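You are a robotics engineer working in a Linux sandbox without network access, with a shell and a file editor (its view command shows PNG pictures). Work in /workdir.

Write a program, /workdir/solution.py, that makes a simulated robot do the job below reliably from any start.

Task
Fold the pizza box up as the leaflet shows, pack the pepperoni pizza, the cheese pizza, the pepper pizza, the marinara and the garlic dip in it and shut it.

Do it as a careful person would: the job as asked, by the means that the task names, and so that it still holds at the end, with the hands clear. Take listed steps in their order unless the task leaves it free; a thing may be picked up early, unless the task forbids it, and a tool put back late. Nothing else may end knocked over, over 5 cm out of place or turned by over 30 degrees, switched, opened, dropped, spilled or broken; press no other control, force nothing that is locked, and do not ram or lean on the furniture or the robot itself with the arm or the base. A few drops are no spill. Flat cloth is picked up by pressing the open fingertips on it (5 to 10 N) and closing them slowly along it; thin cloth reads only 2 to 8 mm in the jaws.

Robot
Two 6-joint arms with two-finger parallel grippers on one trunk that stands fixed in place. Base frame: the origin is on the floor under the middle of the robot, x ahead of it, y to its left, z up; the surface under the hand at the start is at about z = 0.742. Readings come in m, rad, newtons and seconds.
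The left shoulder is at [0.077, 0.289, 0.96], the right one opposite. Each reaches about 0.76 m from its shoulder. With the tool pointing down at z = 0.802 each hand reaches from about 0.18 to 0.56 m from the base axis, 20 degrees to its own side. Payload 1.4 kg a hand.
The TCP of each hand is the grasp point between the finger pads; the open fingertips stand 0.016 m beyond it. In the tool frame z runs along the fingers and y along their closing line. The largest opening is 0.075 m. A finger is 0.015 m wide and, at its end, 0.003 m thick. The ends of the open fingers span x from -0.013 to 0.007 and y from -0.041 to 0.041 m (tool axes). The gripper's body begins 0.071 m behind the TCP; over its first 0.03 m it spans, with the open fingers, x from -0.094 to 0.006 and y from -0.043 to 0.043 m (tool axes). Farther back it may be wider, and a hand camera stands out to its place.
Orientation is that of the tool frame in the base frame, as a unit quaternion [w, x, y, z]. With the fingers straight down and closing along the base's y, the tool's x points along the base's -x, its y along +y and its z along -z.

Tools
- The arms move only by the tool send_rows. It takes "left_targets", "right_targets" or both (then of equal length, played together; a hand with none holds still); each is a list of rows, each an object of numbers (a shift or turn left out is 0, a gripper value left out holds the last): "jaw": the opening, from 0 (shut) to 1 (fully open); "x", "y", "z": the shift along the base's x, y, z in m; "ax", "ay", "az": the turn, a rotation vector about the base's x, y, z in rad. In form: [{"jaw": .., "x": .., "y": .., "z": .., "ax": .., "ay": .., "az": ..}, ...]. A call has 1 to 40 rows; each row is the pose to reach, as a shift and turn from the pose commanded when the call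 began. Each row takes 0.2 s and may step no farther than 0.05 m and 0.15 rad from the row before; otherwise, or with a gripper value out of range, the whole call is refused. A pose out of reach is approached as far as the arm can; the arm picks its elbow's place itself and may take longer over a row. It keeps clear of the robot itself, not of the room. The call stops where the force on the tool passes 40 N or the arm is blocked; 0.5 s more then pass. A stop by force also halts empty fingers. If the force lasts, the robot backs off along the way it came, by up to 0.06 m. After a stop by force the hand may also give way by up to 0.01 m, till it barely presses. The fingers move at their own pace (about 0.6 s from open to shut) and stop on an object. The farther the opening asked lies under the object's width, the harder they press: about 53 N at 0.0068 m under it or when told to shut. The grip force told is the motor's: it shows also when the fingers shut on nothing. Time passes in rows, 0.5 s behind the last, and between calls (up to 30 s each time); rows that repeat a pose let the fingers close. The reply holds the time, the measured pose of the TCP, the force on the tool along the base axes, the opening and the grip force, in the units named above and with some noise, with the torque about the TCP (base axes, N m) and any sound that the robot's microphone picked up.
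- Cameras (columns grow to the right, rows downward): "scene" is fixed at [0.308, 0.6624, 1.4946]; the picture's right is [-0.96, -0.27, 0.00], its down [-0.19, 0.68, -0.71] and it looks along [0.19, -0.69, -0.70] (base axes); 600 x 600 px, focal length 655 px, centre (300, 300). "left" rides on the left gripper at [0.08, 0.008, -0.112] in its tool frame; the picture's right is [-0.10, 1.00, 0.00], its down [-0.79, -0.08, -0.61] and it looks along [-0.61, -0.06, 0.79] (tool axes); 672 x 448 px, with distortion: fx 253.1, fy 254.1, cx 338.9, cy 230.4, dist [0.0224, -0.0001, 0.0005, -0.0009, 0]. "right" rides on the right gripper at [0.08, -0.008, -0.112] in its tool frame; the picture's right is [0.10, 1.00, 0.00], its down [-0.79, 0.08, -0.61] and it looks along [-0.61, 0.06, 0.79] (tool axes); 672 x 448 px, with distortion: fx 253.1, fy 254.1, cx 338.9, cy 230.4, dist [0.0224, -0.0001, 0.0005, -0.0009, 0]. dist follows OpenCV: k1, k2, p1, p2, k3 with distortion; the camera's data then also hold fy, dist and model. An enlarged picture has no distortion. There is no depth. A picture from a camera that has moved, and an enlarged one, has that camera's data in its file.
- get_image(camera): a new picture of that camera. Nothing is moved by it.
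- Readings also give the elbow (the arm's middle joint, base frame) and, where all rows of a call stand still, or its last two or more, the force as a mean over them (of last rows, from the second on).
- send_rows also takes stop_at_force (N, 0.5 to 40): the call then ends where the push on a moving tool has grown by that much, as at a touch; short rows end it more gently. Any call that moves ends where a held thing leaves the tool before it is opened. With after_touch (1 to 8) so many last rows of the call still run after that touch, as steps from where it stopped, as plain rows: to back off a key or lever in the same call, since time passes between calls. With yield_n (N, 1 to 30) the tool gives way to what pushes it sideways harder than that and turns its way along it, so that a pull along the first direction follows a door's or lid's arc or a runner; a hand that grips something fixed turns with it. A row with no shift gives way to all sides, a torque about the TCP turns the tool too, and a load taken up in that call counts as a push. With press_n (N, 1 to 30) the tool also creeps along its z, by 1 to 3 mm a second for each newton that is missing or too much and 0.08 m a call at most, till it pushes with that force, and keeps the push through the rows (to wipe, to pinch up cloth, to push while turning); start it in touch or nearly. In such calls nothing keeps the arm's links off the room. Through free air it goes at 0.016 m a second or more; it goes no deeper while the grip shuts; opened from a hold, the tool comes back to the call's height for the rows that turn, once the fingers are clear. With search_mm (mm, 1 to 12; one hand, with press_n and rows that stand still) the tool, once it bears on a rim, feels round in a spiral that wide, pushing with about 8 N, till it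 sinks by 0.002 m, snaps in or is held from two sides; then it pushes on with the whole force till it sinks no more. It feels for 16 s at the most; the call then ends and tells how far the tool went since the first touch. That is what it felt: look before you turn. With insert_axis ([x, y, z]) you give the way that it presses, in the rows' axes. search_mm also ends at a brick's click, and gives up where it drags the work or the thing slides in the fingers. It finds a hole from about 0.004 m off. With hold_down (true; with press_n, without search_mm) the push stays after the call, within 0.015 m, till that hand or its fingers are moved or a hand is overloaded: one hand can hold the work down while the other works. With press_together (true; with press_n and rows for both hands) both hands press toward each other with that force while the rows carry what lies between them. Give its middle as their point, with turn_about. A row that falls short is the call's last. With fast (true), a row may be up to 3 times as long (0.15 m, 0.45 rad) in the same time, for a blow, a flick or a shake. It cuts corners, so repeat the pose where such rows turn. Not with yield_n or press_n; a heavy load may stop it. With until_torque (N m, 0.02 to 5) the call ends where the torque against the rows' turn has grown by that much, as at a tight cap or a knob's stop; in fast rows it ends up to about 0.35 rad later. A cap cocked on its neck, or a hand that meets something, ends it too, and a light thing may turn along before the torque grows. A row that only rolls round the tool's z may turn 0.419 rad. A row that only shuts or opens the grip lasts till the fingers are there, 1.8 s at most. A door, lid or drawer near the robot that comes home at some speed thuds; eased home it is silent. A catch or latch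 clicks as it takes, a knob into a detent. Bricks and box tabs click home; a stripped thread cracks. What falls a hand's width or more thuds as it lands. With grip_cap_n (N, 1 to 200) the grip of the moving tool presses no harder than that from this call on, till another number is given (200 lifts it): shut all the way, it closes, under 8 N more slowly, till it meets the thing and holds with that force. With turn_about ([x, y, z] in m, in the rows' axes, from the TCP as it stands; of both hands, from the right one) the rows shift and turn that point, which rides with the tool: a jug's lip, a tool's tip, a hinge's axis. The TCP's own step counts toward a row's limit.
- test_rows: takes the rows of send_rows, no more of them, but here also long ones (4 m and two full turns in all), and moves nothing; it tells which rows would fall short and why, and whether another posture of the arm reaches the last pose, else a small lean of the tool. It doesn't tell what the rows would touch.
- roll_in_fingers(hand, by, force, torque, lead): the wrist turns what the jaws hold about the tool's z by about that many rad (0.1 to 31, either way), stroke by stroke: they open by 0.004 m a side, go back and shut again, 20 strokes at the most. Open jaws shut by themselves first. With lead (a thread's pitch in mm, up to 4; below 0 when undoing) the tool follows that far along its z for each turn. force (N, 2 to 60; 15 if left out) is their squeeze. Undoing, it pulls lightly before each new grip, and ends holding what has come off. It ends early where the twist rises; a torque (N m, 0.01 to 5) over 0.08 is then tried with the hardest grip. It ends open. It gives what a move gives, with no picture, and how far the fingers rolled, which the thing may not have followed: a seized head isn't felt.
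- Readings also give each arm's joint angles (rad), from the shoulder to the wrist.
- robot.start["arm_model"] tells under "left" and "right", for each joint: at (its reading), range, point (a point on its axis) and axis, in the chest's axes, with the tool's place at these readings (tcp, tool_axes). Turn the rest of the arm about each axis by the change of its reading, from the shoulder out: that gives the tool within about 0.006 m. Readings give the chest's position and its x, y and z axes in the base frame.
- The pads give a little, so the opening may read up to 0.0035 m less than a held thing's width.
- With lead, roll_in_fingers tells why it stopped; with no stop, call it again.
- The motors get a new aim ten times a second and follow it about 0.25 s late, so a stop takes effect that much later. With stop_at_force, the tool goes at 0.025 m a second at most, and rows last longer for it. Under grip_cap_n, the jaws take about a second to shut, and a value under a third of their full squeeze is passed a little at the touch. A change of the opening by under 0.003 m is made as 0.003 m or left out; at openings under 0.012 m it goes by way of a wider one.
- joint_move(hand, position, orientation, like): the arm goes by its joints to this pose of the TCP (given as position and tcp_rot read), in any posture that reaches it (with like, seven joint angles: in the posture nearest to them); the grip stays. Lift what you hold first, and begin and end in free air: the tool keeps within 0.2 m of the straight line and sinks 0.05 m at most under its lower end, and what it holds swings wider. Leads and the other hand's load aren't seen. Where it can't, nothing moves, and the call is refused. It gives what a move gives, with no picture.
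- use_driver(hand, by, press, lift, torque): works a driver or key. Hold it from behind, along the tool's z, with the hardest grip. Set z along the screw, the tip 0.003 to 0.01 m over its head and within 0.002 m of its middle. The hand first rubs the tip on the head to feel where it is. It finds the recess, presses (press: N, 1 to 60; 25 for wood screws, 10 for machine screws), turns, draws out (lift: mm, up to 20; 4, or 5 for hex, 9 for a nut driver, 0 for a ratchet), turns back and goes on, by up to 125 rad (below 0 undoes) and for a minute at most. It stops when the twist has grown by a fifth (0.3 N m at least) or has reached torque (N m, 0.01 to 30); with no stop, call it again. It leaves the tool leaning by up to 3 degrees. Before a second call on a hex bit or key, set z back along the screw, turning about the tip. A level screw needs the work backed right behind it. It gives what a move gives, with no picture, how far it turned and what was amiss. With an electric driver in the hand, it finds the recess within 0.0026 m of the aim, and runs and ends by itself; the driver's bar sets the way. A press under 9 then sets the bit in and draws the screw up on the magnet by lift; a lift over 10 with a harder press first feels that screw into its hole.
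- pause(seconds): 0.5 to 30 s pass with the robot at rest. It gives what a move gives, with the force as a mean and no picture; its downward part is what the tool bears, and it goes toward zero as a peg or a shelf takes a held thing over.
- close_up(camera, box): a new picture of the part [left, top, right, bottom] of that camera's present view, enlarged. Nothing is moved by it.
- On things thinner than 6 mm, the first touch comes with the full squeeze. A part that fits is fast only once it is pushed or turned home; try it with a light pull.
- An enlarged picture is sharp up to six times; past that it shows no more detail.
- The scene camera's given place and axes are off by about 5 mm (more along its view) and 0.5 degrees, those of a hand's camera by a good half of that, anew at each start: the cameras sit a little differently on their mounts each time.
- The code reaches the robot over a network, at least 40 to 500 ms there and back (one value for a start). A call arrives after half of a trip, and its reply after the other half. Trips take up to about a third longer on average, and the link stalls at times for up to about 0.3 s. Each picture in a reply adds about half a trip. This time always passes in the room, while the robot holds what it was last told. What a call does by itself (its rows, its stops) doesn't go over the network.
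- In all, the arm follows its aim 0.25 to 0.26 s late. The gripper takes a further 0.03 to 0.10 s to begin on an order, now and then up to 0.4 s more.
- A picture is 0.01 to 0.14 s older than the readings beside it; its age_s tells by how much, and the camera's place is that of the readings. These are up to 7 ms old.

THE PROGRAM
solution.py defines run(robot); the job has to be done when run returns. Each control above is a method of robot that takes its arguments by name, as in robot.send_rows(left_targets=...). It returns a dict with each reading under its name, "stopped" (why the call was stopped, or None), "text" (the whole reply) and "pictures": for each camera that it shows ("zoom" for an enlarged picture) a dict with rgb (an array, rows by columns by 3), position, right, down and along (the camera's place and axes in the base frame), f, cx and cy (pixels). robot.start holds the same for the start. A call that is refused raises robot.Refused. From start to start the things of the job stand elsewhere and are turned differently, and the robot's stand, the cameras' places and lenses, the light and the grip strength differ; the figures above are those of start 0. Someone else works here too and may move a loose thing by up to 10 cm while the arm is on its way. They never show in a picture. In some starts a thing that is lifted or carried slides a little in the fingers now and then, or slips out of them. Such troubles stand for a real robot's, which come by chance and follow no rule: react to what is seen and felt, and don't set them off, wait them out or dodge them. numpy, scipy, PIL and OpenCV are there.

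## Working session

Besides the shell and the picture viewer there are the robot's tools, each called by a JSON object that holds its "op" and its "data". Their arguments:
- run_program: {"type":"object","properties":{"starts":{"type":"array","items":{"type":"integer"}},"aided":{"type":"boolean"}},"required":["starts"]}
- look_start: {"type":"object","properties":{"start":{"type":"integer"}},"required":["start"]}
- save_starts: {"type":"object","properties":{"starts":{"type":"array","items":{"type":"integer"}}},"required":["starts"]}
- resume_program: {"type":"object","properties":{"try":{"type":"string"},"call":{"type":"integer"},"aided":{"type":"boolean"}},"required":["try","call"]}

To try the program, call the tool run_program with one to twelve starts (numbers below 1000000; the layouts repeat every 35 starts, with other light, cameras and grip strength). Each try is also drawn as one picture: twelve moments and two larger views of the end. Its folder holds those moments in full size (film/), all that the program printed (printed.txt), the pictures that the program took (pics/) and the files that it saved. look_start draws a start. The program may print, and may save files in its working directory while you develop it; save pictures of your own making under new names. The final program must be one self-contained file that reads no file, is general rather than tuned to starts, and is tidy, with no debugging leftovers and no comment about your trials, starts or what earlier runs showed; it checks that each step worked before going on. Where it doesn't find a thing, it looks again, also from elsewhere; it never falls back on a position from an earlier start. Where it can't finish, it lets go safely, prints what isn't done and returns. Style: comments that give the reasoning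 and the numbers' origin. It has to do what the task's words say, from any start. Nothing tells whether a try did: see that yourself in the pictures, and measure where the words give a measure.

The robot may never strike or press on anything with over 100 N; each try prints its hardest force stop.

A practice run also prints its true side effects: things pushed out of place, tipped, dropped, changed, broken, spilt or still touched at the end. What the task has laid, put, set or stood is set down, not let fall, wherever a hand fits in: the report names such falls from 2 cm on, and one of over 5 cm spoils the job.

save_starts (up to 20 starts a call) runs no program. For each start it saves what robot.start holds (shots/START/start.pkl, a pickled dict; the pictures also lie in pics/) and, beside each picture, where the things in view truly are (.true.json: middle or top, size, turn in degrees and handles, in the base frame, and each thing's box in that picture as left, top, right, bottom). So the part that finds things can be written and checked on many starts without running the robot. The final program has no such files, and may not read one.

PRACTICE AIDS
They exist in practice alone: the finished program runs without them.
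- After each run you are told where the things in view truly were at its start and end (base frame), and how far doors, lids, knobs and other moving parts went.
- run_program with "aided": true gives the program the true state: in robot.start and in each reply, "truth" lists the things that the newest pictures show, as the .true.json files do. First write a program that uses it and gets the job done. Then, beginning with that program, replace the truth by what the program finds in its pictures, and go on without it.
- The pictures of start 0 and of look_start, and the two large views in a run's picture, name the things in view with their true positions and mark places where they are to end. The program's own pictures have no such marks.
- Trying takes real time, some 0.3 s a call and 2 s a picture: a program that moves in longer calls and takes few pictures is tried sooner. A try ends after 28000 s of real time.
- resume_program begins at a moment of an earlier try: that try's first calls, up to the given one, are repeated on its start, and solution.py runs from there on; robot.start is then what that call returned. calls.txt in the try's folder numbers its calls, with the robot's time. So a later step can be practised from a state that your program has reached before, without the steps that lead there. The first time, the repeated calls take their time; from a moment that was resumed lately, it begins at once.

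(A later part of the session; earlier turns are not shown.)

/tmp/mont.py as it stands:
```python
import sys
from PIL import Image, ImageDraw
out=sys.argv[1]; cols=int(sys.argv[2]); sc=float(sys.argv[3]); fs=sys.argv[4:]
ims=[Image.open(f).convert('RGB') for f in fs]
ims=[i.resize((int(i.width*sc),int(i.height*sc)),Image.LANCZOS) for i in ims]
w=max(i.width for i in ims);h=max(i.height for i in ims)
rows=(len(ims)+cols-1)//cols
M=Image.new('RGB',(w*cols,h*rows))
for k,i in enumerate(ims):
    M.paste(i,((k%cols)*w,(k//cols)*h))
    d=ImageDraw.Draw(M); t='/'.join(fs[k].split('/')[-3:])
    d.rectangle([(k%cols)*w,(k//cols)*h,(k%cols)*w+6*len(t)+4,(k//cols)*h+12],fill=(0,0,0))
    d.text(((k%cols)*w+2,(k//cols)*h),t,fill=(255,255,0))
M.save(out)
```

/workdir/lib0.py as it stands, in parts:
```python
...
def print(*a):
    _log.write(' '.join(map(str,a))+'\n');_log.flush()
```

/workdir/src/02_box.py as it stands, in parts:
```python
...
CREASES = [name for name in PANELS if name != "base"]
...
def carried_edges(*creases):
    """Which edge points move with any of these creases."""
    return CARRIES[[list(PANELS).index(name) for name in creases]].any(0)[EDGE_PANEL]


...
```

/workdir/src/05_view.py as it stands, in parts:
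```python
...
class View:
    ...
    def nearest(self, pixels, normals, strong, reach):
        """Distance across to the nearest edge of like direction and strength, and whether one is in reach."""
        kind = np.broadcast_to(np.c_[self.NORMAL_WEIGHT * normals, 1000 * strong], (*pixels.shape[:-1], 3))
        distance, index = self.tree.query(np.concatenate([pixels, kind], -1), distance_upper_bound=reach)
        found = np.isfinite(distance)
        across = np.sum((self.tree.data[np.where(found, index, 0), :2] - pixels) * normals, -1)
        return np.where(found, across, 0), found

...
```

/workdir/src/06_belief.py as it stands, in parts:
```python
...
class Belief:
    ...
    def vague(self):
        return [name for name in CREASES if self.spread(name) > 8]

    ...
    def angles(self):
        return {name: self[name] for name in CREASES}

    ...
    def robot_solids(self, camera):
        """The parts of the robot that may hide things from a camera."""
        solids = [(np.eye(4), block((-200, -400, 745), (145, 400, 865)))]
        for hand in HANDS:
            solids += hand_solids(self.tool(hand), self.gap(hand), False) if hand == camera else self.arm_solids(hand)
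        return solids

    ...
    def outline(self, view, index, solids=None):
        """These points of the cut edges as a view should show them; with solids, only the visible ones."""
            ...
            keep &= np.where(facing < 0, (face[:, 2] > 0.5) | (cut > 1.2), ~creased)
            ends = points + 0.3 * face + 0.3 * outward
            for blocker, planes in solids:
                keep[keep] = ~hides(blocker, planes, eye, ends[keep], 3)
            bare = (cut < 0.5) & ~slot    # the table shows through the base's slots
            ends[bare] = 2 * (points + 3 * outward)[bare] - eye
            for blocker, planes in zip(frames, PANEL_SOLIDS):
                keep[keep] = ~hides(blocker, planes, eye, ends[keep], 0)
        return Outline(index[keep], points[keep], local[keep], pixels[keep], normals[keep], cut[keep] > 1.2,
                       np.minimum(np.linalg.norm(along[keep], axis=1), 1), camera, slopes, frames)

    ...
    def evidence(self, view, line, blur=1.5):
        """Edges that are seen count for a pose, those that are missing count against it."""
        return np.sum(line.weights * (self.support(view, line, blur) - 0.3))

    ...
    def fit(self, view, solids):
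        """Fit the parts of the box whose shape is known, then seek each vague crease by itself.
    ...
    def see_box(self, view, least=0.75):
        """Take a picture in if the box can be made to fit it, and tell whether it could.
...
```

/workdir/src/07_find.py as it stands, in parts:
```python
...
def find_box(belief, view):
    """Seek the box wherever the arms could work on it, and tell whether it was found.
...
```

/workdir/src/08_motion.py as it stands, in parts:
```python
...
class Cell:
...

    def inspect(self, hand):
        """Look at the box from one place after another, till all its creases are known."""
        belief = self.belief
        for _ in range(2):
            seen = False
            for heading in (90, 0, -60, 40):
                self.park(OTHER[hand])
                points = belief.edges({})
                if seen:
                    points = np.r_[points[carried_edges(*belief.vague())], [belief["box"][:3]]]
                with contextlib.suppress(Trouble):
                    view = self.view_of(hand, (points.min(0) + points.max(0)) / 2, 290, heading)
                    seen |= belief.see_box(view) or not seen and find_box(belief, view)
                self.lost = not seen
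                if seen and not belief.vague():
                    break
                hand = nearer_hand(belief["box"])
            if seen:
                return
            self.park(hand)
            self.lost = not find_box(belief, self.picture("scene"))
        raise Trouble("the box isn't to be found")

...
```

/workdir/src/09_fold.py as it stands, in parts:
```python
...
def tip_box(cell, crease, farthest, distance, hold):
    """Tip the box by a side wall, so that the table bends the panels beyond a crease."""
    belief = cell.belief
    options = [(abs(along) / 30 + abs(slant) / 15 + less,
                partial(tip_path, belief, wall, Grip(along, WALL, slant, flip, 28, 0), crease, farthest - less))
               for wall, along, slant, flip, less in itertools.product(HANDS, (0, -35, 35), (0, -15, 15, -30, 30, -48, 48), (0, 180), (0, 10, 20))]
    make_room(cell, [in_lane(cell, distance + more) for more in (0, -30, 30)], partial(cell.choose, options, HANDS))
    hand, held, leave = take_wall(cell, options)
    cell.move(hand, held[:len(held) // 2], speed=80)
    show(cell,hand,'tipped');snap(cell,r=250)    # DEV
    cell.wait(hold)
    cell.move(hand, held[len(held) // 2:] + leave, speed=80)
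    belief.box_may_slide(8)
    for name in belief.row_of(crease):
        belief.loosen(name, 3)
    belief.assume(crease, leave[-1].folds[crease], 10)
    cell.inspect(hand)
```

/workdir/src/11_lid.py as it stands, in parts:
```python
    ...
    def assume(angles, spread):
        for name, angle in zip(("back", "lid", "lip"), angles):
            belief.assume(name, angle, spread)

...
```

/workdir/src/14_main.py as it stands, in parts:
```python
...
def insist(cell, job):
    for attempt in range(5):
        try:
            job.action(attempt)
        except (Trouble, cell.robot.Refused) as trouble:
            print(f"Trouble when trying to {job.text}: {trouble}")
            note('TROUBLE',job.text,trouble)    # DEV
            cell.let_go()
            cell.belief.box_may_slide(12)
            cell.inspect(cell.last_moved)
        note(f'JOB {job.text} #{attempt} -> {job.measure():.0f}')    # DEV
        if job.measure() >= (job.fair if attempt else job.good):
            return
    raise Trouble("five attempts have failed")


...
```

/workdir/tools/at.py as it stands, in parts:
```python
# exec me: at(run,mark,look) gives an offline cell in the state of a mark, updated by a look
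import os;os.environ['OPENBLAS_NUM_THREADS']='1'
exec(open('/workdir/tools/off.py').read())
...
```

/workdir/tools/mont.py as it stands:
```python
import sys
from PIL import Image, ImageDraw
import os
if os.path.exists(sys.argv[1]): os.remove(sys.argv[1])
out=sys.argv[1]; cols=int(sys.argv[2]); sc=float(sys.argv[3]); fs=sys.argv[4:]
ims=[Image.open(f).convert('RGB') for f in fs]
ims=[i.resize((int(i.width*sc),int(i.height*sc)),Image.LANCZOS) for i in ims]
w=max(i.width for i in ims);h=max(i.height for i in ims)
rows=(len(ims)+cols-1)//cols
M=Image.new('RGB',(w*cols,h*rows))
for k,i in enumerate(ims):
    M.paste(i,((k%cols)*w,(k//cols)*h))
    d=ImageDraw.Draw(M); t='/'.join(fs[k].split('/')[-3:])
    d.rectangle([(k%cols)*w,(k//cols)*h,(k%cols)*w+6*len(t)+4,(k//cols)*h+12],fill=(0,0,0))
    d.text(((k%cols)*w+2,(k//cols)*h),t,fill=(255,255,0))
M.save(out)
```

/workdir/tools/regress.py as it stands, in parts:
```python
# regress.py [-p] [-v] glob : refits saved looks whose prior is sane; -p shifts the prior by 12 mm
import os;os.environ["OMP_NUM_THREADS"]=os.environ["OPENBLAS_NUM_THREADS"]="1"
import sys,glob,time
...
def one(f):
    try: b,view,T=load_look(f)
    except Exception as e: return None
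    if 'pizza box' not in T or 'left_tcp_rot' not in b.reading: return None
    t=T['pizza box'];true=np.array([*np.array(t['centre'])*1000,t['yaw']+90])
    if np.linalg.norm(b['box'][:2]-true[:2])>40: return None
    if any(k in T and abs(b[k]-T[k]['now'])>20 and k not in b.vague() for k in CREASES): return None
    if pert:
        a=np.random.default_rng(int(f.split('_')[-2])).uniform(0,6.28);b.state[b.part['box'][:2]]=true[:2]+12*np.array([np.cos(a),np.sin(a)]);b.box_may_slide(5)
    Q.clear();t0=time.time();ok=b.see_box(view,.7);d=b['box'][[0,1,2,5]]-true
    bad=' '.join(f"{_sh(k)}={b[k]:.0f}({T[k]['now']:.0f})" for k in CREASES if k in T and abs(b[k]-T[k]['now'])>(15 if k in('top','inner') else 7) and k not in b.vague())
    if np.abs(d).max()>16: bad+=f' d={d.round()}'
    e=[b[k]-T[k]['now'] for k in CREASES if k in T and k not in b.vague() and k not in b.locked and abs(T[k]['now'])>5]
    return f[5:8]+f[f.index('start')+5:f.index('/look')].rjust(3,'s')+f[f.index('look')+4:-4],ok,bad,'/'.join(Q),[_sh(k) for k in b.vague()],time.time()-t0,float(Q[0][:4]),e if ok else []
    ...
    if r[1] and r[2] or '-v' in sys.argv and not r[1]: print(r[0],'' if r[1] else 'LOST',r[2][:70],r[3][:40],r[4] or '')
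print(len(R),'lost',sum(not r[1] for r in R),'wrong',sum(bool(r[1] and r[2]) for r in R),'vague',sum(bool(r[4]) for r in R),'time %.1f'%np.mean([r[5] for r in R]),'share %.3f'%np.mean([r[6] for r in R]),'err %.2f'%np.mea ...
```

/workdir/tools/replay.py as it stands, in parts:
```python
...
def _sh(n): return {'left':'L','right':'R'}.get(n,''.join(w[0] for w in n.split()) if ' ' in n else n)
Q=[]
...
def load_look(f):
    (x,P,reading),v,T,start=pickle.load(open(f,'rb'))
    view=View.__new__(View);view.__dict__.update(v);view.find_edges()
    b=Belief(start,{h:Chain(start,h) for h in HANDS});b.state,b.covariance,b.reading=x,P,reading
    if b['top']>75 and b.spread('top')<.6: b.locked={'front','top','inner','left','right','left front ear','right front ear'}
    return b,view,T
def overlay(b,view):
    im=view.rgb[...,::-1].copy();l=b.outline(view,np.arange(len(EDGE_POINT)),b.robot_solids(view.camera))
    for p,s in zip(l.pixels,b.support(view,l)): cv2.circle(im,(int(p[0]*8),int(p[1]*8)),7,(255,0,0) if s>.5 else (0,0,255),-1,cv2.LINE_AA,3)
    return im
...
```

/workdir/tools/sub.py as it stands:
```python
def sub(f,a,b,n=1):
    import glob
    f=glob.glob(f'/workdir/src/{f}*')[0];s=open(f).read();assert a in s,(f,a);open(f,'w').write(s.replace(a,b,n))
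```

View /tmp/o.jpg

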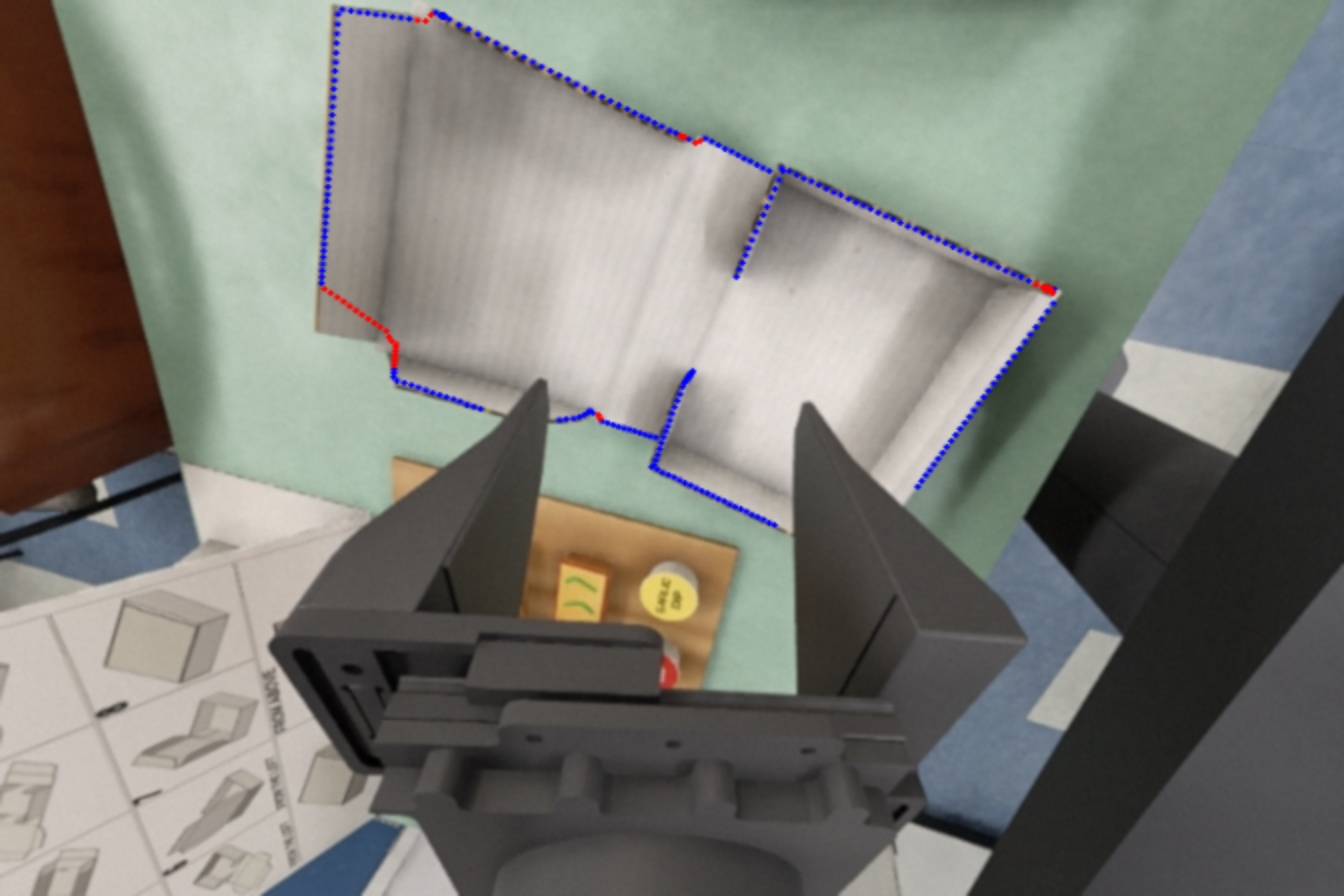

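```bash
cd /workdir && cat > /tmp/r77.py <<'E'
exec(open('/workdir/tools/replay.py').read().split("if __name__")[0])
np.set_printoptions(precision=1,suppress=True,linewidth=200)
f='runs/091_start77/look_627_right.pkl'
b,view,T=load_look(f)
ims=[overlay(b,view)]
solids=b.robot_solids('right')
b.fit(view,solids);ims.append(overlay(b,view));print(b['lip'],b['box'])
edges=np.flatnonzero(carried_edges('lip'))
for a in range(0,84,6):
    b.state[b.part['lip']]=a
    l=b.outline(view,edges,solids)
    print(a,round(b.evidence(view,l,3),1),round(b.evidence(view,l,1.5),1),round(l.weights.sum(),1),l.strong.mean().round(2))
cv2.imwrite('/tmp/o.jpg',np.hstack([cv2.resize(i[:230,130:330],None,fx=3.3,fy=3.3) for i in ims]))
E
python3 /tmp/r77.py; cat src/05_view.py; sed -n 1,132p src/02_box.py
```

```text
65.97823583082356 [ 371.4 -133.5  729.2    0.     0.   -14.9]
0 4.2 -8.5 48.4 0.0
6 21.2 8.3 49.8 0.0
12 26.4 22.3 50.9 0.0
18 17.4 0.6 52.5 0.0
24 7.5 -7.1 52.9 0.0
30 1.5 -8.6 53.2 0.0
36 -1.2 -9.8 52.4 0.0
42 -0.8 -9.9 52.4 0.0
48 1.2 -9.0 52.4 0.0
54 7.0 -7.8 52.2 0.0
60 16.2 0.1 51.9 0.24
66 8.6 6.1 51.3 0.64
72 4.2 -5.7 52.2 0.61
78 -4.3 -9.2 50.8 0.61

# ---------------------------------------------------------------------------------------------
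# Pictures.
# ---------------------------------------------------------------------------------------------

class View:
    """A picture with its lens, its stated pose and its edges."""

    NORMAL_WEIGHT = 20.0    # a radian between two edges counts as so many pixels

    def __init__(self, camera, picture):
        self.camera = camera
        self.rgb = np.asarray(picture["rgb"])
        self.size = np.array(self.rgb.shape[1::-1])
        self.focal = np.array([picture["f"], picture.get("fy", picture["f"])])
        self.centre = np.array([picture["cx"], picture["cy"]]) - 0.5
        self.distortion = picture.get("dist", [0] * 5)
        axes = np.c_[picture["right"], picture["down"], picture["along"]]
        self.stated = pose(1000 * np.array(picture["position"]), turn(rotvec(axes)))
        self.find_edges()

    def project(self, points):
        """Pixels of points in the camera's frame."""
        flat = points[..., :2] / np.maximum(points[..., 2:], 1)
        radius2 = np.minimum(np.sum(flat ** 2, -1, keepdims=True), 4)
        k1, k2, p1, p2, _ = self.distortion
        skew = np.array([p2, p1])
        bent = flat * (1 + k1 * radius2 + k2 * radius2 ** 2 + 2 * (flat @ skew)[..., None]) + radius2 * skew
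        return bent * self.focal + self.centre

    def within(self, pixels, margin=3):
        return np.all((pixels > margin) & (pixels < self.size - 1 - margin), -1)

    def find_edges(self):
        """Edges with normals that point off the card.

        The darkest colour channel, less a multiple of the excess of green, is high on white card and low on
        the table, on the card's brown cut faces and on anything coloured.
        """
        image = cv2.GaussianBlur(self.rgb.astype(np.float32), (0, 0), 0.8)
        green = np.maximum(image[..., 1] - (image[..., 0] + image[..., 2]) / 2, 0)
        white = np.log(np.maximum(image.min(2) - 2.5 * green, 0) + 60)
        gx, gy = cv2.Sobel(white, -1, 1, 0) / 8, cv2.Sobel(white, -1, 0, 1) / 8
        rows, columns = np.nonzero(cv2.Canny(np.int16(gx * 1e4), np.int16(gy * 1e4), 120, 240, L2gradient=True))
        normals = -unit(np.c_[gx[rows, columns], gy[rows, columns]])
        pixels = np.c_[columns, rows].astype(float)
        before, peak, after = (map_coordinates(np.hypot(gx, gy), (pixels + k * normals).T[::-1], order=1,
                                               mode="nearest") for k in (-1, 0, 1))
        offset = 0.5 * (before - after) / np.minimum(before - 2 * peak + after, -1e-6)
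        edges = np.c_[pixels + normals * np.clip(offset, -0.7, 0.7)[:, None], self.NORMAL_WEIGHT * normals]
        # Shading on card stays under this slope. Stronger edges are filed a second time, far from the rest.
        strong = edges[peak > 0.06]
        self.tree = cKDTree(np.r_[np.c_[edges, np.zeros(len(edges))], np.c_[strong, np.full(len(strong), 1000)]])

    def nearest(self, pixels, normals, strong, reach):
        """Distance across to the nearest edge of like direction and strength, and whether one is in reach."""
        kind = np.broadcast_to(np.c_[self.NORMAL_WEIGHT * normals, 1000 * strong], (*pixels.shape[:-1], 3))
        distance, index = self.tree.query(np.concatenate([pixels, kind], -1), distance_upper_bound=reach)
        found = np.isfinite(distance)
        across = np.sum((self.tree.data[np.where(found, index, 0), :2] - pixels) * normals, -1)
        return np.where(found, across, 0), found

    def fingertip(self, guess):
        """The top of the dark finger that rises to about this pixel, or None."""
        half, zoom = 22, 4
        patch = cv2.getRectSubPix(self.rgb.max(2), (2 * half + 1, 2 * half + 1), tuple(map(float, guess)))
        patch = cv2.resize(patch, None, fx=zoom, fy=zoom, interpolation=cv2.INTER_CUBIC)
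        dark, light = np.percentile(patch[-zoom * 3:], 10), np.percentile(patch[:zoom * half], 40)
        _, labels = cv2.connectedComponents(np.uint8(patch < (dark + light) / 2))
        rows, columns = np.nonzero(labels == labels[-1, np.argmin(patch[-1])])
        if light < dark + 40 or rows.min() < zoom:
            return None
        top = np.array([columns[rows < rows.min() + 1.5 * zoom].mean() + 0.5, rows.min()])
        return guess + top / zoom - 0.5 - half


# ---------------------------------------------------------------------------------------------
# The box. Its frame lies in the middle of the base, half way through the card, with x toward
# the lid and y to the left. The outlines are those of the flat blank, measured from above.
# ---------------------------------------------------------------------------------------------

CARD = 3.0
HALF_X, HALF_Y = 76.5, 91.5    # the creases round the base
WALL = 49.5                    # from a wall's crease to its upper edge
LID = 144.0                    # from the lid's crease to that of its front flap, the lip
EAR_X = 73.5                   # the ears' creases


def mirrored(half):
    return half + [(x, -y) for x, y in reversed(half)]


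def blank_panels():
    """name: (parent, a point of the crease, the crease's axis, convex outline)."""
    panels = {
        "base": (None, (0, 0), (0, 0), mirrored([(76.5, 91.5), (-76.5, 91.5)])),
        "front": ("base", (-76.5, 0), (0, 1), mirrored([(-76.5, 93.2), (-125.8, 93.2)])),
        "top": ("front", (-125.8, 0), (0, 1), mirrored([(-125.8, 89), (-132.5, 89)])),
        "inner": ("top", (-132.5, 0), (0, 1), mirrored([(-132.5, 89), (-179.3, 86)])),
        "back": ("base", (76.5, 0), (0, -1), mirrored([(126, 92), (76.5, 92)])),
        "lid": ("back", (126, 0), (0, -1), mirrored([(270, 88), (126, 88)])),
        "lip": ("lid", (270, 0), (0, -1), mirrored([(313, 70.5), (270, 83.3)])),
    }
    for side, s in (("left", 1), ("right", -1)):
        ear = [(73.5, 95.3), (132, 95.3), (132, 129.2), (112, 139.2), (73.5, 139.2)]
        flap = [(134, 88), (136, 96.5), (141, 104), (149.5, 111.7), (163, 120.6), (179, 128.7),
                (248.5, 128.7), (265.5, 88)]
        panels[side] = ("base", (0, s * 91.5), (s, 0),
                        [(75, s * 91.5), (75, s * 141.2), (-75, s * 141.2), (-75, s * 91.5)])
        panels[side + " back ear"] = (side, (73.5, 0), (0, -1), [(x, s * y) for x, y in ear])
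        panels[side + " front ear"] = (side, (-73.5, 0), (0, 1), [(-x, s * y) for x, y in ear])
        panels[side + " flap"] = ("lid", (0, s * 86.7), (s, 0), [(x, s * y) for x, y in flap])
    return panels


PANELS = blank_panels()
CREASES = [name for name in PANELS if name != "base"]


@lru_cache(2000)
def hinged(name, angle):
    _, point, axis, _ = PANELS[name]
    return about(np.r_[point, 0.0], np.radians(angle) * np.r_[axis, 0.0])


def panel_poses(angles):
    """For each panel, the motion that takes it from the flat blank to the folded box."""
    poses = {"base": np.eye(4)}
    for name in CREASES:
        poses[name] = poses[PANELS[name][0]] @ hinged(name, angles[name])
    return poses


def sides_of(outline):
    """Start, end and outward normal of each side of a convex outline."""
    start = np.array(outline, float)
    end = np.roll(start, -1, 0)
    normal = unit((end - start)[:, ::-1] * [1, -1])
    normal *= np.sign(np.sum(normal * (start - start.mean(0)), 1))[:, None]
    return start, end, normal


PANEL_SIDES = {name: sides_of(panel[3]) for name, panel in PANELS.items()}


def outside(name, points):
    """How far points of the blank's plane lie outside a panel (below 0 inside it)."""
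    start, _, normal = PANEL_SIDES[name]
    return (points[..., :2] @ normal.T - np.sum(start * normal, 1)).max(-1)


def blank_edges(spacing=4.0):
    """Points along the blank's edges: their panel, place, outward normal, and whether they lie on a crease.

    Creases count as edges round the two panels that end up on top of the box.
    """
    found = []
    for number, name in enumerate(PANELS):
        sides = list(zip(*PANEL_SIDES[name]))
        for s in (1, -1) * (name == "base"):    # the slots for the tabs
            start, end, normal = sides_of([(-72, s * 32), (-67.3, s * 32), (-67.3, s * 69), (-72, s * 69)])
            sides += zip(start, end, -normal)
        for start, end, normal in sides:
            count = max(1, int(np.linalg.norm(end - start) / spacing))
            for share in (np.arange(count) + 0.5) / count:
                point = start + share * (end - start)
                creased = any(outside(other, point + 0.5 * normal) < 0 for other in PANELS if other != name)
                if name == "inner" and normal[0] < -0.9 and 33 < abs(point[1]) < 68:
                    point = point + 3 * normal    # the tabs
                if not creased or name in ("top", "lid"):
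                    found.append((number, np.r_[point + creased * (normal * (1, 0)), 0], np.r_[normal, 0], creased))
    return [np.array(column) for column in zip(*found)]


EDGE_PANEL, EDGE_POINT, EDGE_NORMAL, EDGE_CREASED = blank_edges()


def carries(crease, panel):
    return panel is not None and (panel == crease or carries(crease, PANELS[panel][0]))


CARRIES = np.array([[carries(crease, panel) for panel in PANELS] for crease in PANELS])


def carried_edges(*creases):
    """Which edge points move with any of these creases."""
    return CARRIES[[list(PANELS).index(name) for name in creases]].any(0)[EDGE_PANEL]


@lru_cache(None)
def crease_frame(name, along=0.0):
    """A frame of the flat blank on a crease, by its panel's middle: x along it, y into the panel."""
    _, point, axis, outline = PANELS[name]
    x = np.r_[axis, 0.0]
    ends = np.array(outline) @ axis
    return pose(np.r_[point, 0] + x * (along + (ends.min() + ends.max()) / 2), np.c_[x, np.cross((0, 0, 1), x), (0, 0, 1)])


@lru_cache(None)
def far_edge(name):
    """The corners of a panel that lie farthest from its crease, in the crease's frame."""
    corners = apply(inverse(crease_frame(name)), [(x, y, 0) for x, y in PANELS[name][3]])
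    return corners[corners[:, 1] > corners[:, 1].max() - 0.1]


def width_of(name):
    return far_edge(name)[0, 1]
```

View /tmp/o.jpg

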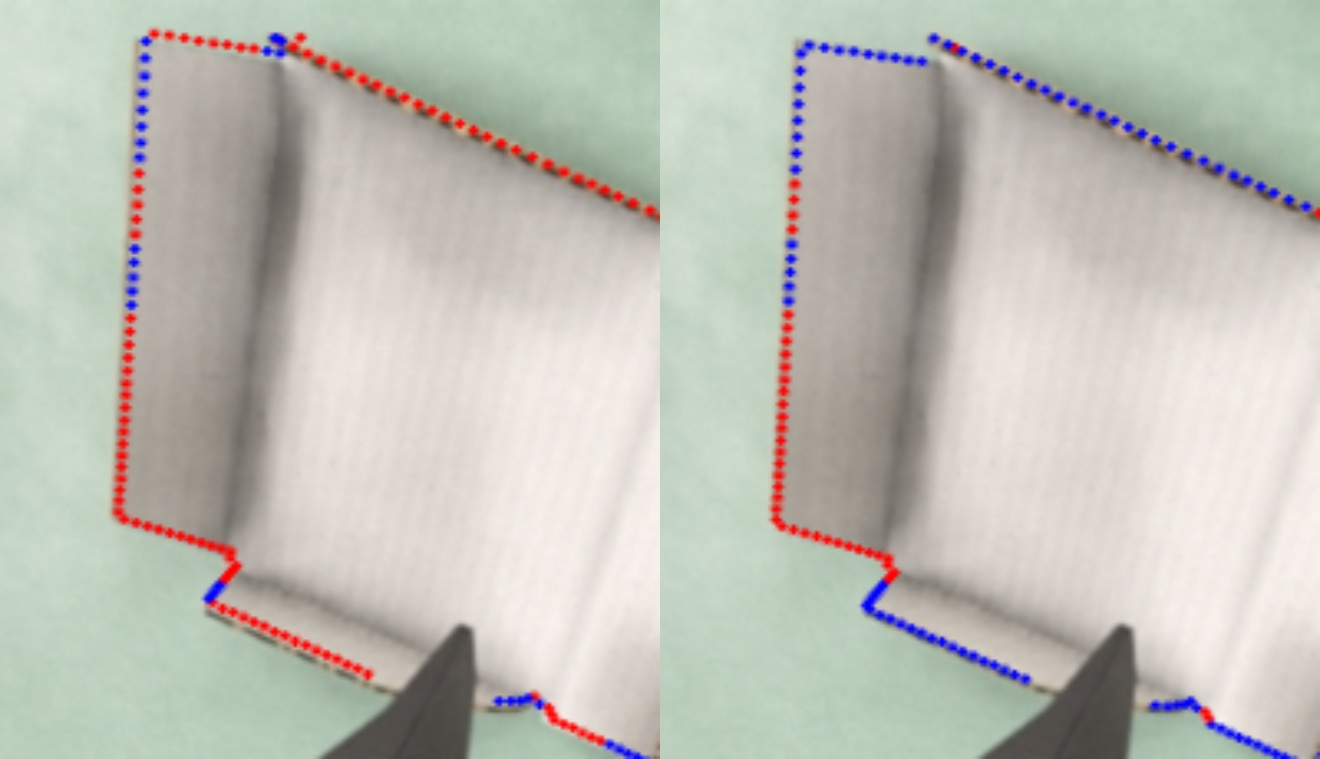

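```bash
cd /workdir && cat tools/load.py; cat > tools/mkset.py <<'E'
# builds /workdir/set.pkl: (file, filled truth) for looks with doubts, and a sample of the others
import glob,pickle,re,random,sys
out=[];random.seed(1)
for d in sorted(sum((glob.glob(f'/workdir/runs/{r}_start*') for r in sys.argv[1:]),[])):
    log=open(d+'/log.txt').read()
    multi=set(re.findall(r'look (\d+_\w+) q=[^ ]*/',log))
    fs=sorted(glob.glob(d+'/look_*.pkl'),key=lambda f:int(f.split('_')[-2]))
    Ts=[pickle.load(open(f,'rb'))[2] for f in fs]
    names={k for T in Ts for k in T if 'now' in T[k]}
    for i,f in enumerate(fs):
        n=f[f.index('look_')+5:-4]
        if n in multi or random.random()<.08:
            t={}
            for k in names:
                a=[T[k]['now'] for T in Ts[:i+1] if k in T][-1:];b=[T[k]['now'] for T in Ts[i:] if k in T][:1]
                if a and b and abs(a[0]-b[0])<5: t[k]=(a[0]+b[0])/2
            out.append((f,t,n in multi))
print(len(out),sum(o[2] for o in out));pickle.dump(out,open('/workdir/set.pkl','wb'))
E
time python3 tools/mkset.py 087 091; df -h /workdir | tail -1
```

```text
import glob,pickle,os,sys,time
exec(''.join(open(f).read() for f in sorted(glob.glob('/workdir/src/[0-9]*.py'))))
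np.set_printoptions(precision=1,suppress=True,linewidth=200)
note=print
def recs(d):
    f=open(d+'/rec.pkl','rb');R=[]
    while True:
        try: R.append(pickle.load(f))
        except EOFError: return R
def newest(): return max(glob.glob('/workdir/runs/*'),key=os.path.getmtime)
610 354
/dev/vda        252G   20G   62G  24% /
real	0m14.281s
user	0m1.692s
sys	0m2.049s
```

```bash
cd /workdir && cat > tools/reg2.py <<'E'
# reg2.py name [patch.py] : refits the looks of set.pkl, saves /tmp/reg_name.pkl, compares with /tmp/reg_A.pkl
import os;os.environ["OMP_NUM_THREADS"]=os.environ["OPENBLAS_NUM_THREADS"]="1"
import sys,glob,time
exec(open('/workdir/tools/replay.py').read().split("if __name__")[0])
if len(sys.argv)>2: exec(open(sys.argv[2]).read())
from multiprocessing import Pool
def one(a):
    f,t,multi=a
    b,view,T=load_look(f)
    if 'left_tcp_rot' not in b.reading: return None
    pre={k:b[k] for k in CREASES};Q.clear();t0=time.time();ok=b.see_box(view,.7)
    bad={_sh(k):f"{pre[k]:.0f}>{b[k]:.0f}({t[k]:.0f})" for k in CREASES if k in t and abs(b[k]-t[k])>(15 if k in('top','inner') else 7) and k not in b.vague()}
    e=[b[k]-t[k] for k in CREASES if k in t and k not in b.vague() and k not in b.locked and abs(t[k])>5]
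    return f[14:17]+'_'+f[f.index('start')+5:f.index('/look')]+f[f.index('look')+4:-4],dict(ok=ok,bad=bad,q='/'.join(Q),vague=[_sh(k) for k in b.vague()],t=time.time()-t0,s=float(Q[0][:4]),e=e if ok else [])
R=dict(r for r in Pool(2).map(one,pickle.load(open('/workdir/set.pkl','rb')),4) if r)
pickle.dump(R,open(f'/tmp/reg_{sys.argv[1]}.pkl','wb'));V=R.values()
print(sys.argv[1],len(R),'lost',sum(not r['ok'] for r in V),'wrong',sum(bool(r['ok'] and r['bad']) for r in V),'vague',sum(bool(r['vague']) for r in V),'doubts',sum('/' in r['q'] for r in V),'time %.1f'%np.mean([r['t'] for r in V]),'share %.3f'%np.mean([r['s'] for r in V]),'err %.3f'%np.mean(np.minimum(np.abs(sum((r['e'] for r in V),[])),8)))
A=pickle.load(open('/tmp/reg_A.pkl','rb'))
for k,r in R.items():
    a=A[k]
    if (r['ok'] and r['bad']) if sys.argv[1]=='A' else set(r['bad'] if r['ok'] else ())!=set(a['bad'] if a['ok'] else ()): print(' ',k,r['ok'],r['bad'],r['q'][:30],*(('| was',a['ok'],a['bad']) if sys.argv[1]!='A' else ()))
E
time python3 tools/reg2.py A
```

```text
A 610 lost 156 wrong 22 vague 28 doubts 348 time 0.6 share 0.743 err 1.035
  087_37_158_left True {'rf': '0>10(1)'} 0.85/0.87rf
  087_40_234_right True {'front': '30>35(24)'} 0.75/0.78L/0.83front,inner,L,l
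  087_40_237_left True {'front': '35>36(24)'} 0.74/0.77L,lbe
  087_41_066_right True {'L': '36>35(23)'} 0.94
  087_41_603_right True {'lip': '18>46(16)'} 0.70
  087_43_130_left True {'rf': '0>9(0)'} 0.82/0.88rf
  087_45_505_right True {'lip': '22>22(33)'} 0.92
  087_70_677_right True {'rbe': '87>76(88)'} 0.88/0.92rbe
  091_77_637_right True {'lf': '90>74(91)'} 0.78/0.84lf
  091_77_689_right True {'lid': '-12>-13(-0)', 'lip': '12>12(63)', 'lf': '75>75(91)'} 0.85
  091_83_321_right True {'front': '4>5(12)'} 0.96
  091_85_124_left True {'rbe': '-22>-33(-23)', 'rf': '0>7(0)'} 0.66/0.81rbe,rf
  091_85_143_left True {'rbe': '-23>-39(-23)'} 0.76/0.81rbe
  091_85_281_left True {'rf': '1>9(0)'} 0.70/0.81rf
  091_85_302_right True {'rf': '8>8(0)'} 0.73/0.73front,inner,top
  091_87_390_left True {'front': '49>43(52)'} 0.71/0.80L,lfe
  091_87_395_right True {'front': '43>44(52)'} 0.64/0.74R
  091_87_400_left True {'front': '44>45(52)'} 0.70/0.70front,inner,lbe,top/0
  091_87_420_right True {'L': '89>76(90)'} 0.74/0.82L
  091_89_580_right True {'lip': '50>65(49)'} 0.80/0.80lbe/0.82lbe,lip
  091_89_635_right True {'back': '25>25(16)', 'lf': '93>104(94)'} 0.80/0.83back,lf,lid
  091_89_720_left True {'lf': '93>40(94)'} 0.66/0.74lf
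real	3m15.137s
user	6m22.869s
sys	0m0.775s
```

```bash
cd /workdir && cat > /tmp/pC.py <<'E'
def support(self, view, line, blur=1.5):
    def borne(strong):
        across, found = view.nearest(line.pixels, line.normals, strong, 2 * blur + 4)
        return found * np.exp(-0.5 * (across / blur) ** 2)
    return np.maximum(borne(line.strong), 0.6*borne(line.strong&False))
Belief.support=support
E
cat > /tmp/pB.py <<'E'
src=open('/workdir/src/06_belief.py').read().replace('cut[keep] > 1.2','cut[keep] > 2.0');exec(src)
E
cat > /tmp/one.py <<'E'
import sys
exec(open('/workdir/tools/replay.py').read().split("if __name__")[0])
exec(open(sys.argv[1]).read())
b,view,T=load_look('runs/091_start77/look_627_right.pkl');b.see_box(view);print(Q,b['lip'])
b,view,T=load_look('runs/091_start77/look_637_right.pkl');Q.clear();b.see_box(view);print(Q,b['lip'],b['back'],b['lid'])
E
python3 /tmp/one.py /tmp/pC.py; python3 /tmp/one.py /tmp/pB.py; python3 tools/reg2.py C /tmp/pC.py;  python3 tools/reg2.py B /tmp/pB.py
```

```text
['0.86'] 65.9741453698599
['0.78', '0.84lf'] 11.712842587788147 14.86884242410136 -3.0818902569248774
['0.89'] 66.2785626921829
['0.78', '0.84lf'] 11.713147912963834 14.859494864631898 -3.0783979209655454
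C 610 lost 146 wrong 23 vague 27 doubts 318 time 0.6 share 0.751 err 1.041
  087_40_609_left True {'lf': '93>33(94)'} 0.55/0.75lf | was False {}
  091_87_395_right False {'front': '43>43(52)'} 0.67/0.68 | was True {'front': '43>44(52)'}
  091_87_400_left True {'front': '44>44(52)', 'lf': '6>7(0)'} 0.70/0.70front,inner,lbe,top | was True {'front': '44>45(52)'}
  091_87_428_left True {'L': '76>81(90)'} 0.70/0.91back,front,inner,lid, | was True {}
  091_89_580_right True {} 0.80 | was True {'lip': '50>65(49)'}
  091_89_738_left True {'lf': '93>40(94)'} 0.62/0.75lf/0.75lbe,lf | was False {}
B 610 lost 154 wrong 22 vague 26 doubts 323 time 0.6 share 0.748 err 1.040
  091_83_190_left True {'rbe': '85>93(86)'} 0.92/0.94rbe | was True {}
  091_89_720_left False {} 0.66/0.61lf/0.59back,lf,lid/0. | was True {'lf': '93>40(94)'}
```

```bash
cd /workdir && sed -i 's/cut\[keep\] > 1.2,/cut[keep] > 2,/' src/06_belief.py && grep -n "cut\[keep\]" src/06_belief.py && cat > /tmp/jumps.py <<'E'
import os;os.environ["OMP_NUM_THREADS"]=os.environ["OPENBLAS_NUM_THREADS"]="1"
exec(open('/workdir/tools/replay.py').read().split("if __name__")[0])
from multiprocessing import Pool
def one(a):
    f,t,multi=a
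    if not multi: return []
    b,view,T=load_look(f)
    if 'left_tcp_rot' not in b.reading: return []
    pre={k:b[k] for k in CREASES if k not in b.vague()};Q.clear();ok=b.see_box(view,.7)
    return [f"{f[14:-4]} {_sh(k)} {v:.0f}>{b[k]:.0f} ({t.get(k,np.nan):.0f}) {'/'.join(Q)[:40]}" for k,v in pre.items() if abs(b[k]-v)>12]
for r in Pool(2).map(one,pickle.load(open('/workdir/set.pkl','rb')),4):
    for l in r: print(l)
E
python3 /tmp/jumps.py
```

```text
206:        return Outline(index[keep], points[keep], local[keep], pixels[keep], normals[keep], cut[keep] > 2,
087_start40/look_240_right front 36>23 (24) 0.77/0.89front,inner,top
087_start41/look_052_right L 49>19 (15) 0.63/0.95L,lbe
087_start43/look_314_right front 55>15 (11) 0.93/0.93front,inner,top
087_start43/look_314_right top 20>3 (3) 0.93/0.93front,inner,top
087_start71/look_035_right L 0>16 (14) 0.88/0.97L
091_start77/look_637_right lf 90>74 (91) 0.78/0.84lf
091_start85/look_143_left rbe -23>-39 (-23) 0.76/0.81rbe
091_start85/look_158_right rbe -38>-23 (-23) 0.90/0.96rbe
091_start87/look_384_left front 90>49 (nan) 0.56/0.59front,inner,lf,rbe,top/0.74back
091_start87/look_384_left top 57>28 (nan) 0.56/0.59front,inner,lf,rbe,top/0.74back
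091_start87/look_384_left inner 123>96 (nan) 0.56/0.59front,inner,lf,rbe,top/0.74back
091_start87/look_420_right L 89>76 (90) 0.75/0.82L
091_start87/look_428_left L 76>90 (90) 0.68/0.93back,front,inner,L,lid,lip,rf,t
091_start89/look_580_right lip 50>65 (49) 0.80/0.80lbe/0.90lbe,lip
```

```bash
cd /workdir && python3 - <<'E'
exec(open('tools/sub.py').read())
sub('08','''    def inspect(self, hand):
        """Look at the box from one place after another, till all its creases are known."""''','''    def inspect(self, hand, views=1):
        """Look at the box from one place after another, till so many views have shown it and all its creases are known.

        From one place alone, a flap can look the same at two angles.
        """''')
sub('08','''            seen = False
            for heading in (90, 0, -60, 40):''','''            seen = 0
            for heading in (90, 0, -60, 40):''')
sub('08','''                if seen:
                    points = np.r_''','''                if seen and belief.vague():
                    points = np.r_''')
sub('08','seen |= belief.see_box(view) or not seen and find_box(belief, view)','seen += belief.see_box(view) or not seen and find_box(belief, view)')
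sub('08','if seen and not belief.vague():','if seen >= views and not belief.vague():')
sub('14','cell.inspect(cell.last_moved)','cell.inspect(cell.last_moved, 2)')
sub('09','''    belief.assume(crease, leave[-1].folds[crease], 10)
    cell.inspect(hand)''','''    belief.assume(crease, leave[-1].folds[crease], 10)
    cell.inspect(hand, 2)''')
E
cat src/07_find.py | sed -n 20,56p; grep -n "tip_box\|inspect(" src/*.py; W=200 tools/lg 091_start74 14 15 | head -50
```

```text
def find_box(belief, view):
    """Seek the box wherever the arms could work on it, and tell whether it was found.

    It is tried where its shape, as the camera would see it, best matches what is white.
    """
    step, height = 3.0, belief["box"][2]
    xs, ys = np.arange(-70, 930, step), np.arange(-750, 550, step)
    colours, seen = from_above(belief, view, xs, ys, height)
    green = colours[..., 1] - (colours[..., 0] + colours[..., 2]) / 2
    table = seen & (green > 0.06 * colours[..., 1]) & (colours[..., 1] >= colours[..., 0])
    level = np.median(colours[table].min(1)) if table.any() else 120
    white = seen & ~table & (colours.min(2) > level) & (colours.min(2) > 0.75 * colours.max(2))
    evidence = np.float32(white) - np.float32(seen & ~white) * np.where(table, 1, 0.3).astype(np.float32)
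    eye = belief.camera(view)[0][:3, 3] - belief["box"][:3]
    origin, places = np.array([90, 115]), []
    for yaw in range(-60, 61, 3):
        shape = np.zeros((215, 210), np.uint8)
        for name, frame in panel_poses(belief.angles).items():
            corners = apply(frame, [(x, y, 0) for x, y in PANELS[name][3]]) @ rz(yaw).T
            corners = (eye + (corners - eye) * eye[2] / (eye[2] - corners[:, 2:]))[:, :2] / step + origin
            cv2.fillConvexPoly(shape, np.int32(corners[:, ::-1].round()), 1)
        # Card inside the outline and none in a band of 2 cm round it.
        template = 2 * np.float32(shape) - cv2.dilate(shape, np.ones((15, 15)))
        _, score, _, (column, row) = cv2.minMaxLoc(cv2.matchTemplate(evidence, template, cv2.TM_CCORR))
        places.append((score, xs[row + origin[0]], ys[column + origin[1]], yaw))
    state, covariance, tried = belief.state, belief.covariance, []
    for _, *place in sorted(places, reverse=True):
        if len(tried) < 3 and all(np.abs(np.subtract(place, other) * (1, 1, 2)).max() > 12 for other in tried):
            tried.append(place)
            belief.state, belief.covariance = state.copy(), covariance.copy()
            belief.state[belief.part["box"][[0, 1, 5]]] = place
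            belief.box_may_slide(10)
            if belief.see_box(view, 0.7):
                return True
    belief.state, belief.covariance = state, covariance
    return False
src/08_motion.py:409:            self.inspect(hand)
src/08_motion.py:462:    def inspect(self, hand, views=1):
src/09_fold.py:63:    cell.inspect(hand)
src/09_fold.py:152:    cell.inspect(hand)
src/09_fold.py:201:    cell.inspect(hand)
src/09_fold.py:255:def tip_box(cell, crease, farthest, distance, hold):
src/09_fold.py:271:    cell.inspect(hand, 2)
src/10_front.py:66:    cell.inspect(hand)
src/10_front.py:152:    cell.inspect(hand)
src/10_front.py:163:        tip_box(cell, "front", 70, 400, 0)
src/11_lid.py:44:    cell.inspect(hand)
src/11_lid.py:240:    cell.inspect(hand)
src/14_main.py:13:        cell.inspect(hand)
src/14_main.py:27:        tip_box(cell, "back", 60, 340, SETTING)
src/14_main.py:68:            cell.inspect(cell.last_moved, 2)
 look 745_left q=0.84 
 food 745l cheese1.12 garlic1.12d(4 4 2) marinar1.12 peppero1.00
chose right 4.3 pack_path (100 15 0) None
 food 752r garlic1.11d(3 5 2)
 look 756_left q=0.81 
 food 756l cheese1.12 garlic1.12d(3 5 4) marinar1.12 peppero1.02
chose right 4.3 pack_path (100 15 0) None
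 food 760r garlic1.10d(1 6 3) marinar0.87d(3 4 1)
#762 around r tip [-125. 270.2 12.9] err [-1.5 3.8 0.4] rot [0.3 0.1 -0.1] F [0.9 0.8 1.1] gap 65.0/0.1 
#763 held r tip [-124.7 268.4 10.1] err [-1.2 1.9 -2.4] rot [-0.2 -0. 0. ] F [-0.1 1. 0.9] gap 43.7/6.9 
 snap 764 
FORCED DROP 1
 snap 767 
TROUBLE pack the marinara the marinara isn't in the right hand
 look 773_right q=0.86 E top=82(89) dbox=[4.6 2.8 -0.5 0.5] 
JOB pack the marinara #0 -> -inf
 look 776_left q=0.84 
 food 776l cheese1.12 garlic1.12d(4 4 3) marinar1.12d(4 3 -2) peppero1.01
chose right 4.0 pack_path (80 15 0) None
 food 780r garlic0.95d(0 7 4)
 look 784_left q=0.85 
 food 784l cheese1.11 garlic1.12d(4 4 3) marinar1.12d(4 3 -2) peppero1.02
chose right 4.0 pack_path (80 15 0) None
 food 788r garlic0.92d(2 6 3)
 look 792_left q=0.84 
 food 792l cheese1.11d(-1 3 4) garlic1.10d(4 5 4) marinar1.12d(4 3 -0) peppero1.02
chose right 4.0 pack_path (80 15 0) None
 food 796r garlic0.97d(2 6 3)
 look 800_left q=0.83 
 food 800l cheese1.11d(-1 4 5) garlic1.12d(4 5 4) marinar1.12d(4 3 -1) peppero1.02
chose right 5.5 pack_path (80 15 0) None
 food 804r garlic0.95d(1 6 3)
 look 808_left q=0.84 
 food 808l cheese1.12d(-1 3 4) garlic1.12d(4 4 3) marinar1.12d(4 3 -1) peppero1.02
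chose right 4.1 pack_path (80 15 0) None
 food 812r garlic0.97d(0 7 3)
 food 816l cheese1.11d(-0 2 4) garlic1.12d(4 4 3) marinar1.12d(4 3 -1) peppero1.02
TROUBLE pack the marinara the marinara doesn't stay in its place
JOB pack the marinara #1 -> -inf
 look 822_left q=0.83 
 food 822l cheese1.11d(-1 4 5) garlic1.07d(4 6 3) marinar1.12d(4 5 -0) peppero1.02
chose right 5.1 pack_path (80 15 0) None
 food 826r garlic0.97d(2 6 3)
 look 830_left q=0.85 
 food 830l cheese1.11d(-0 3 4) garlic1.12d(4 5 3) marinar1.12d(4 3 -0) peppero1.02
chose right 4.1 pack_path (80 15 0) None
 food 834r garlic0.92d(1 7 3)
 food 838l cheese1.11d(-1 3 5) garlic1.11d(4 4 1) marinar1.12d(4 3 -0) peppero1.02
chose right 4.1 pack_path (80 15 0) None
 food 842r garlic0.97d(1 6 2)
```

```bash
cd /workdir && R=runs/091_start; ls ${R}83/food_7[5-9]*.jpg ${R}87/food_9[4-7]*.jpg ${R}89/food_8[3-6]*.jpg ${R}80/food_7[7-9]*.jpg ${R}79/food_6[7-9]*.jpg | xargs -n1 basename | tr '\n' ' '; python3 tools/mont.py /tmp/m.jpg 2 1 ${R}74/food_752.jpg ${R}74/food_780.jpg ${R}83/food_759.jpg ${R}83/food_763.jpg; cat exp_drop.py; cat tools/food.py
```

```text
food_679.jpg food_681.jpg food_683.jpg food_684.jpg food_686.jpg food_688.jpg food_690.jpg food_691.jpg food_693.jpg food_695.jpg food_697.jpg food_698.jpg food_784.jpg food_786.jpg food_788.jpg food_789.jpg food_791.jpg food_793.jpg food_795.jpg food_796.jpg food_798.jpg food_759.jpg food_762.jpg food_765.jpg food_768.jpg food_771.jpg food_774.jpg food_777.jpg food_780.jpg food_783.jpg food_786.jpg food_789.jpg food_795.jpg food_798.jpg food_952.jpg food_954.jpg food_956.jpg food_957.jpg food_959.jpg food_961.jpg food_963.jpg food_964.jpg food_966.jpg food_968.jpg food_970.jpg food_971.jpg food_973.jpg food_975.jpg food_977.jpg food_978.jpg food_842.jpg food_844.jpg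 food_846.jpg food_847.jpg food_849.jpg food_851.jpg food_852.jpg food_854.jpg food_856.jpg food_857.jpg food_859.jpg food_861.jpg food_862.jpg food_865.jpg food_868.jpg food_869.jpg _mv=Cell.move
def move(self,hand,steps,speed=120,rest=0,**k):
    if len(steps)==10 and len(steps[0].load):
        rng=_S.setdefault('rng',np.random.default_rng(int(self.lane[0,3]*100)));done=_S.setdefault('dropped',set());key=len(self.packed)
        if key not in done and not _S.get('last') and rng.random()<.4:
            done.add(key);n=int(rng.choice([1,2,3,3,4,4,5,5,6,7,8,10]));note('FORCED DROP',n);_S['last']=1
            _mv(self,hand,steps[:n],speed,1)
            s=steps[n-1]._replace(squeeze=False,gap=52);self.arms[hand].step=s
            _mv(self,hand,[s],speed,2);snap(self,r=300)
            steps=steps[n-1:]
        else: _S['last']=0
    return _mv(self,hand,steps,speed,rest,**k)
Cell.move=move
# food.py glob... : the food finder on saved pictures, against the truth
import os;os.environ["OPENBLAS_NUM_THREADS"]="1"
exec(open('/workdir/tools/replay.py').read().split("if __name__")[0])
from multiprocessing import Pool
F={'rough':[0]}
def tell_food(n,fits): F[n]=fits
def one(f):
    try: b,v,T=load_look(f)
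    except Exception: return []
    if not any(n in T for n in FOOD) or 'left_tcp_rot' not in b.reading: return []
    if 'look' in f and not b.see_box(v): return []
    mid=np.mean([T[n]['centre'] for n in FOOD if n in T],0)*1000;t0=time.time()
    F['all']=[];found=find_food(b,v,{n:pose(np.array(T[n]['centre'])*1000+(0,0,-10)+np.array({'7':(10,3,0),'5':(-4,2,0),'10':(-1,4,1),'16':(4,0,0)}.get(f.split('start')[1].split('/')[0],0))+np.array(eval(os.environ.get('O','2,-3,1'))),rz(T[n]['yaw']+2)) for n in FOOD if n in T},mid,260)
    if '-r' in sys.argv:
        for n,sc,r,p in F['all']:
            if sc>.55 and os.environ['N'] in n: print(f[9:-4],n,'%.2f'%sc,' '.join('%.3f'%x for x in r),n in T and np.linalg.norm(p-1000*np.array(T[n]['centre']))<30)
    pass;out=[];cam=b.camera(v)[0]
    for n in FOOD:
        sc=sorted((s for s,_ in F[n]),reverse=True)+[0,0]
        if n not in T:
            if n in found: out.append((f,n,-1,sc[0],sc[1],np.r_[found[n][:3,3],0],0))
            continue
        c=np.array(T[n]['centre'])*1000;c[2]-=T[n]["size"][2]*500;P=pose(c,rz(T[n]['yaw']));s=FOOD[n]
        pts=apply(P,np.c_[s.points,np.full(len(s.points),s.level)])
        vis=(v.within(v.project(apply(inverse(cam),pts)))&~np.any([hides(*p,cam[:3,3],pts,1) for p in b.robot_solids(v.camera)+b.box_solids()],0)).mean()
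        d=np.r_[found[n][:3,3]-c,np.degrees(rotvec(found[n][:3,:3]@P[:3,:3].T)[2])*(s is not DIP)] if n in found else None
        if d is not None: d[:3]-={'7':(10,3,0),'5':(-4,2,0),'10':(-1,4,1),'16':(4,0,0)}.get(f.split('start')[1].split('/')[0],0)
        out.append((f,n,vis,sc[0],sc[1],d,cam[:3,3]-c))
    return out
if __name__=='__main__':
    R=sum(Pool(2).map(one,sorted(sum((glob.glob(g) for g in sys.argv[1:] if g[0]!='-'),[]))),[])
    for f,n,vis,s,s2,d,e in R:
        bad=(d is None and vis>.85 and np.hypot(*e[:2])<1.2*e[2]) or d is not None and (np.abs(d).max()>float(os.environ.get('D',9)))
        if '-q' not in sys.argv and bad or '-v' in sys.argv and d is not None: print(f[f.index('runs')+5:-4].replace('start',''),n,f'vis {vis:.2f} s {s:.2f}/{s2:.2f}',d,np.round(e))
    if 'N' in os.environ: R=[r for r in R if os.environ['N'] in r[1]]
    print(len(R),'found',sum(r[5] is not None for r in R))
    G=[r for r in R if r[2]>.85 and np.hypot(*r[6][:2])<1.2*r[6][2]];ok=[r for r in G if r[5] is not None and np.abs(r[5][:3]).max()<9]
    print('due',len(G),'ok',len(ok),'scores',np.round(np.sort([r[3] for r in ok])[:11:2]*100),'false',np.round(np.sort([r[3] for r in R if r[5] is not None and np.abs(r[5][:3]).max()>12])[::-1][:8]*100),'second',np.round(np.sort([r[4] for r in R])[::-1][:4]*100),'rms',np.sqrt(np.mean([r[5][:3]**2 for r in ok],0)))Traceback (most recent call last):
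  File "/workdir/tools/mont.py", line 6, in <module>
    ims=[Image.open(f).convert('RGB') for f in fs]
         ~~~~~~~~~~^^^
    fp = builtins.open(filename, "rb")
FileNotFoundError: [Errno 2] No such file or directory: 'runs/091_start83/food_763.jpg'
```

View /tmp/m.jpg

```text
The path /tmp/m.jpg does not exist. Please provide a valid path.
```

```bash
cd /workdir && R=runs/091_start; python3 tools/mont.py /tmp/m.jpg 2 1 ${R}74/food_752.jpg ${R}74/food_780.jpg ${R}83/food_759.jpg ${R}83/food_762.jpg;python3 tools/mont.py /tmp/m2.jpg 2 1 ${R}87/food_952.jpg ${R}89/food_842.jpg ${R}80/food_784.jpg ${R}79/food_688.jpg
```

```text
(no output)
```

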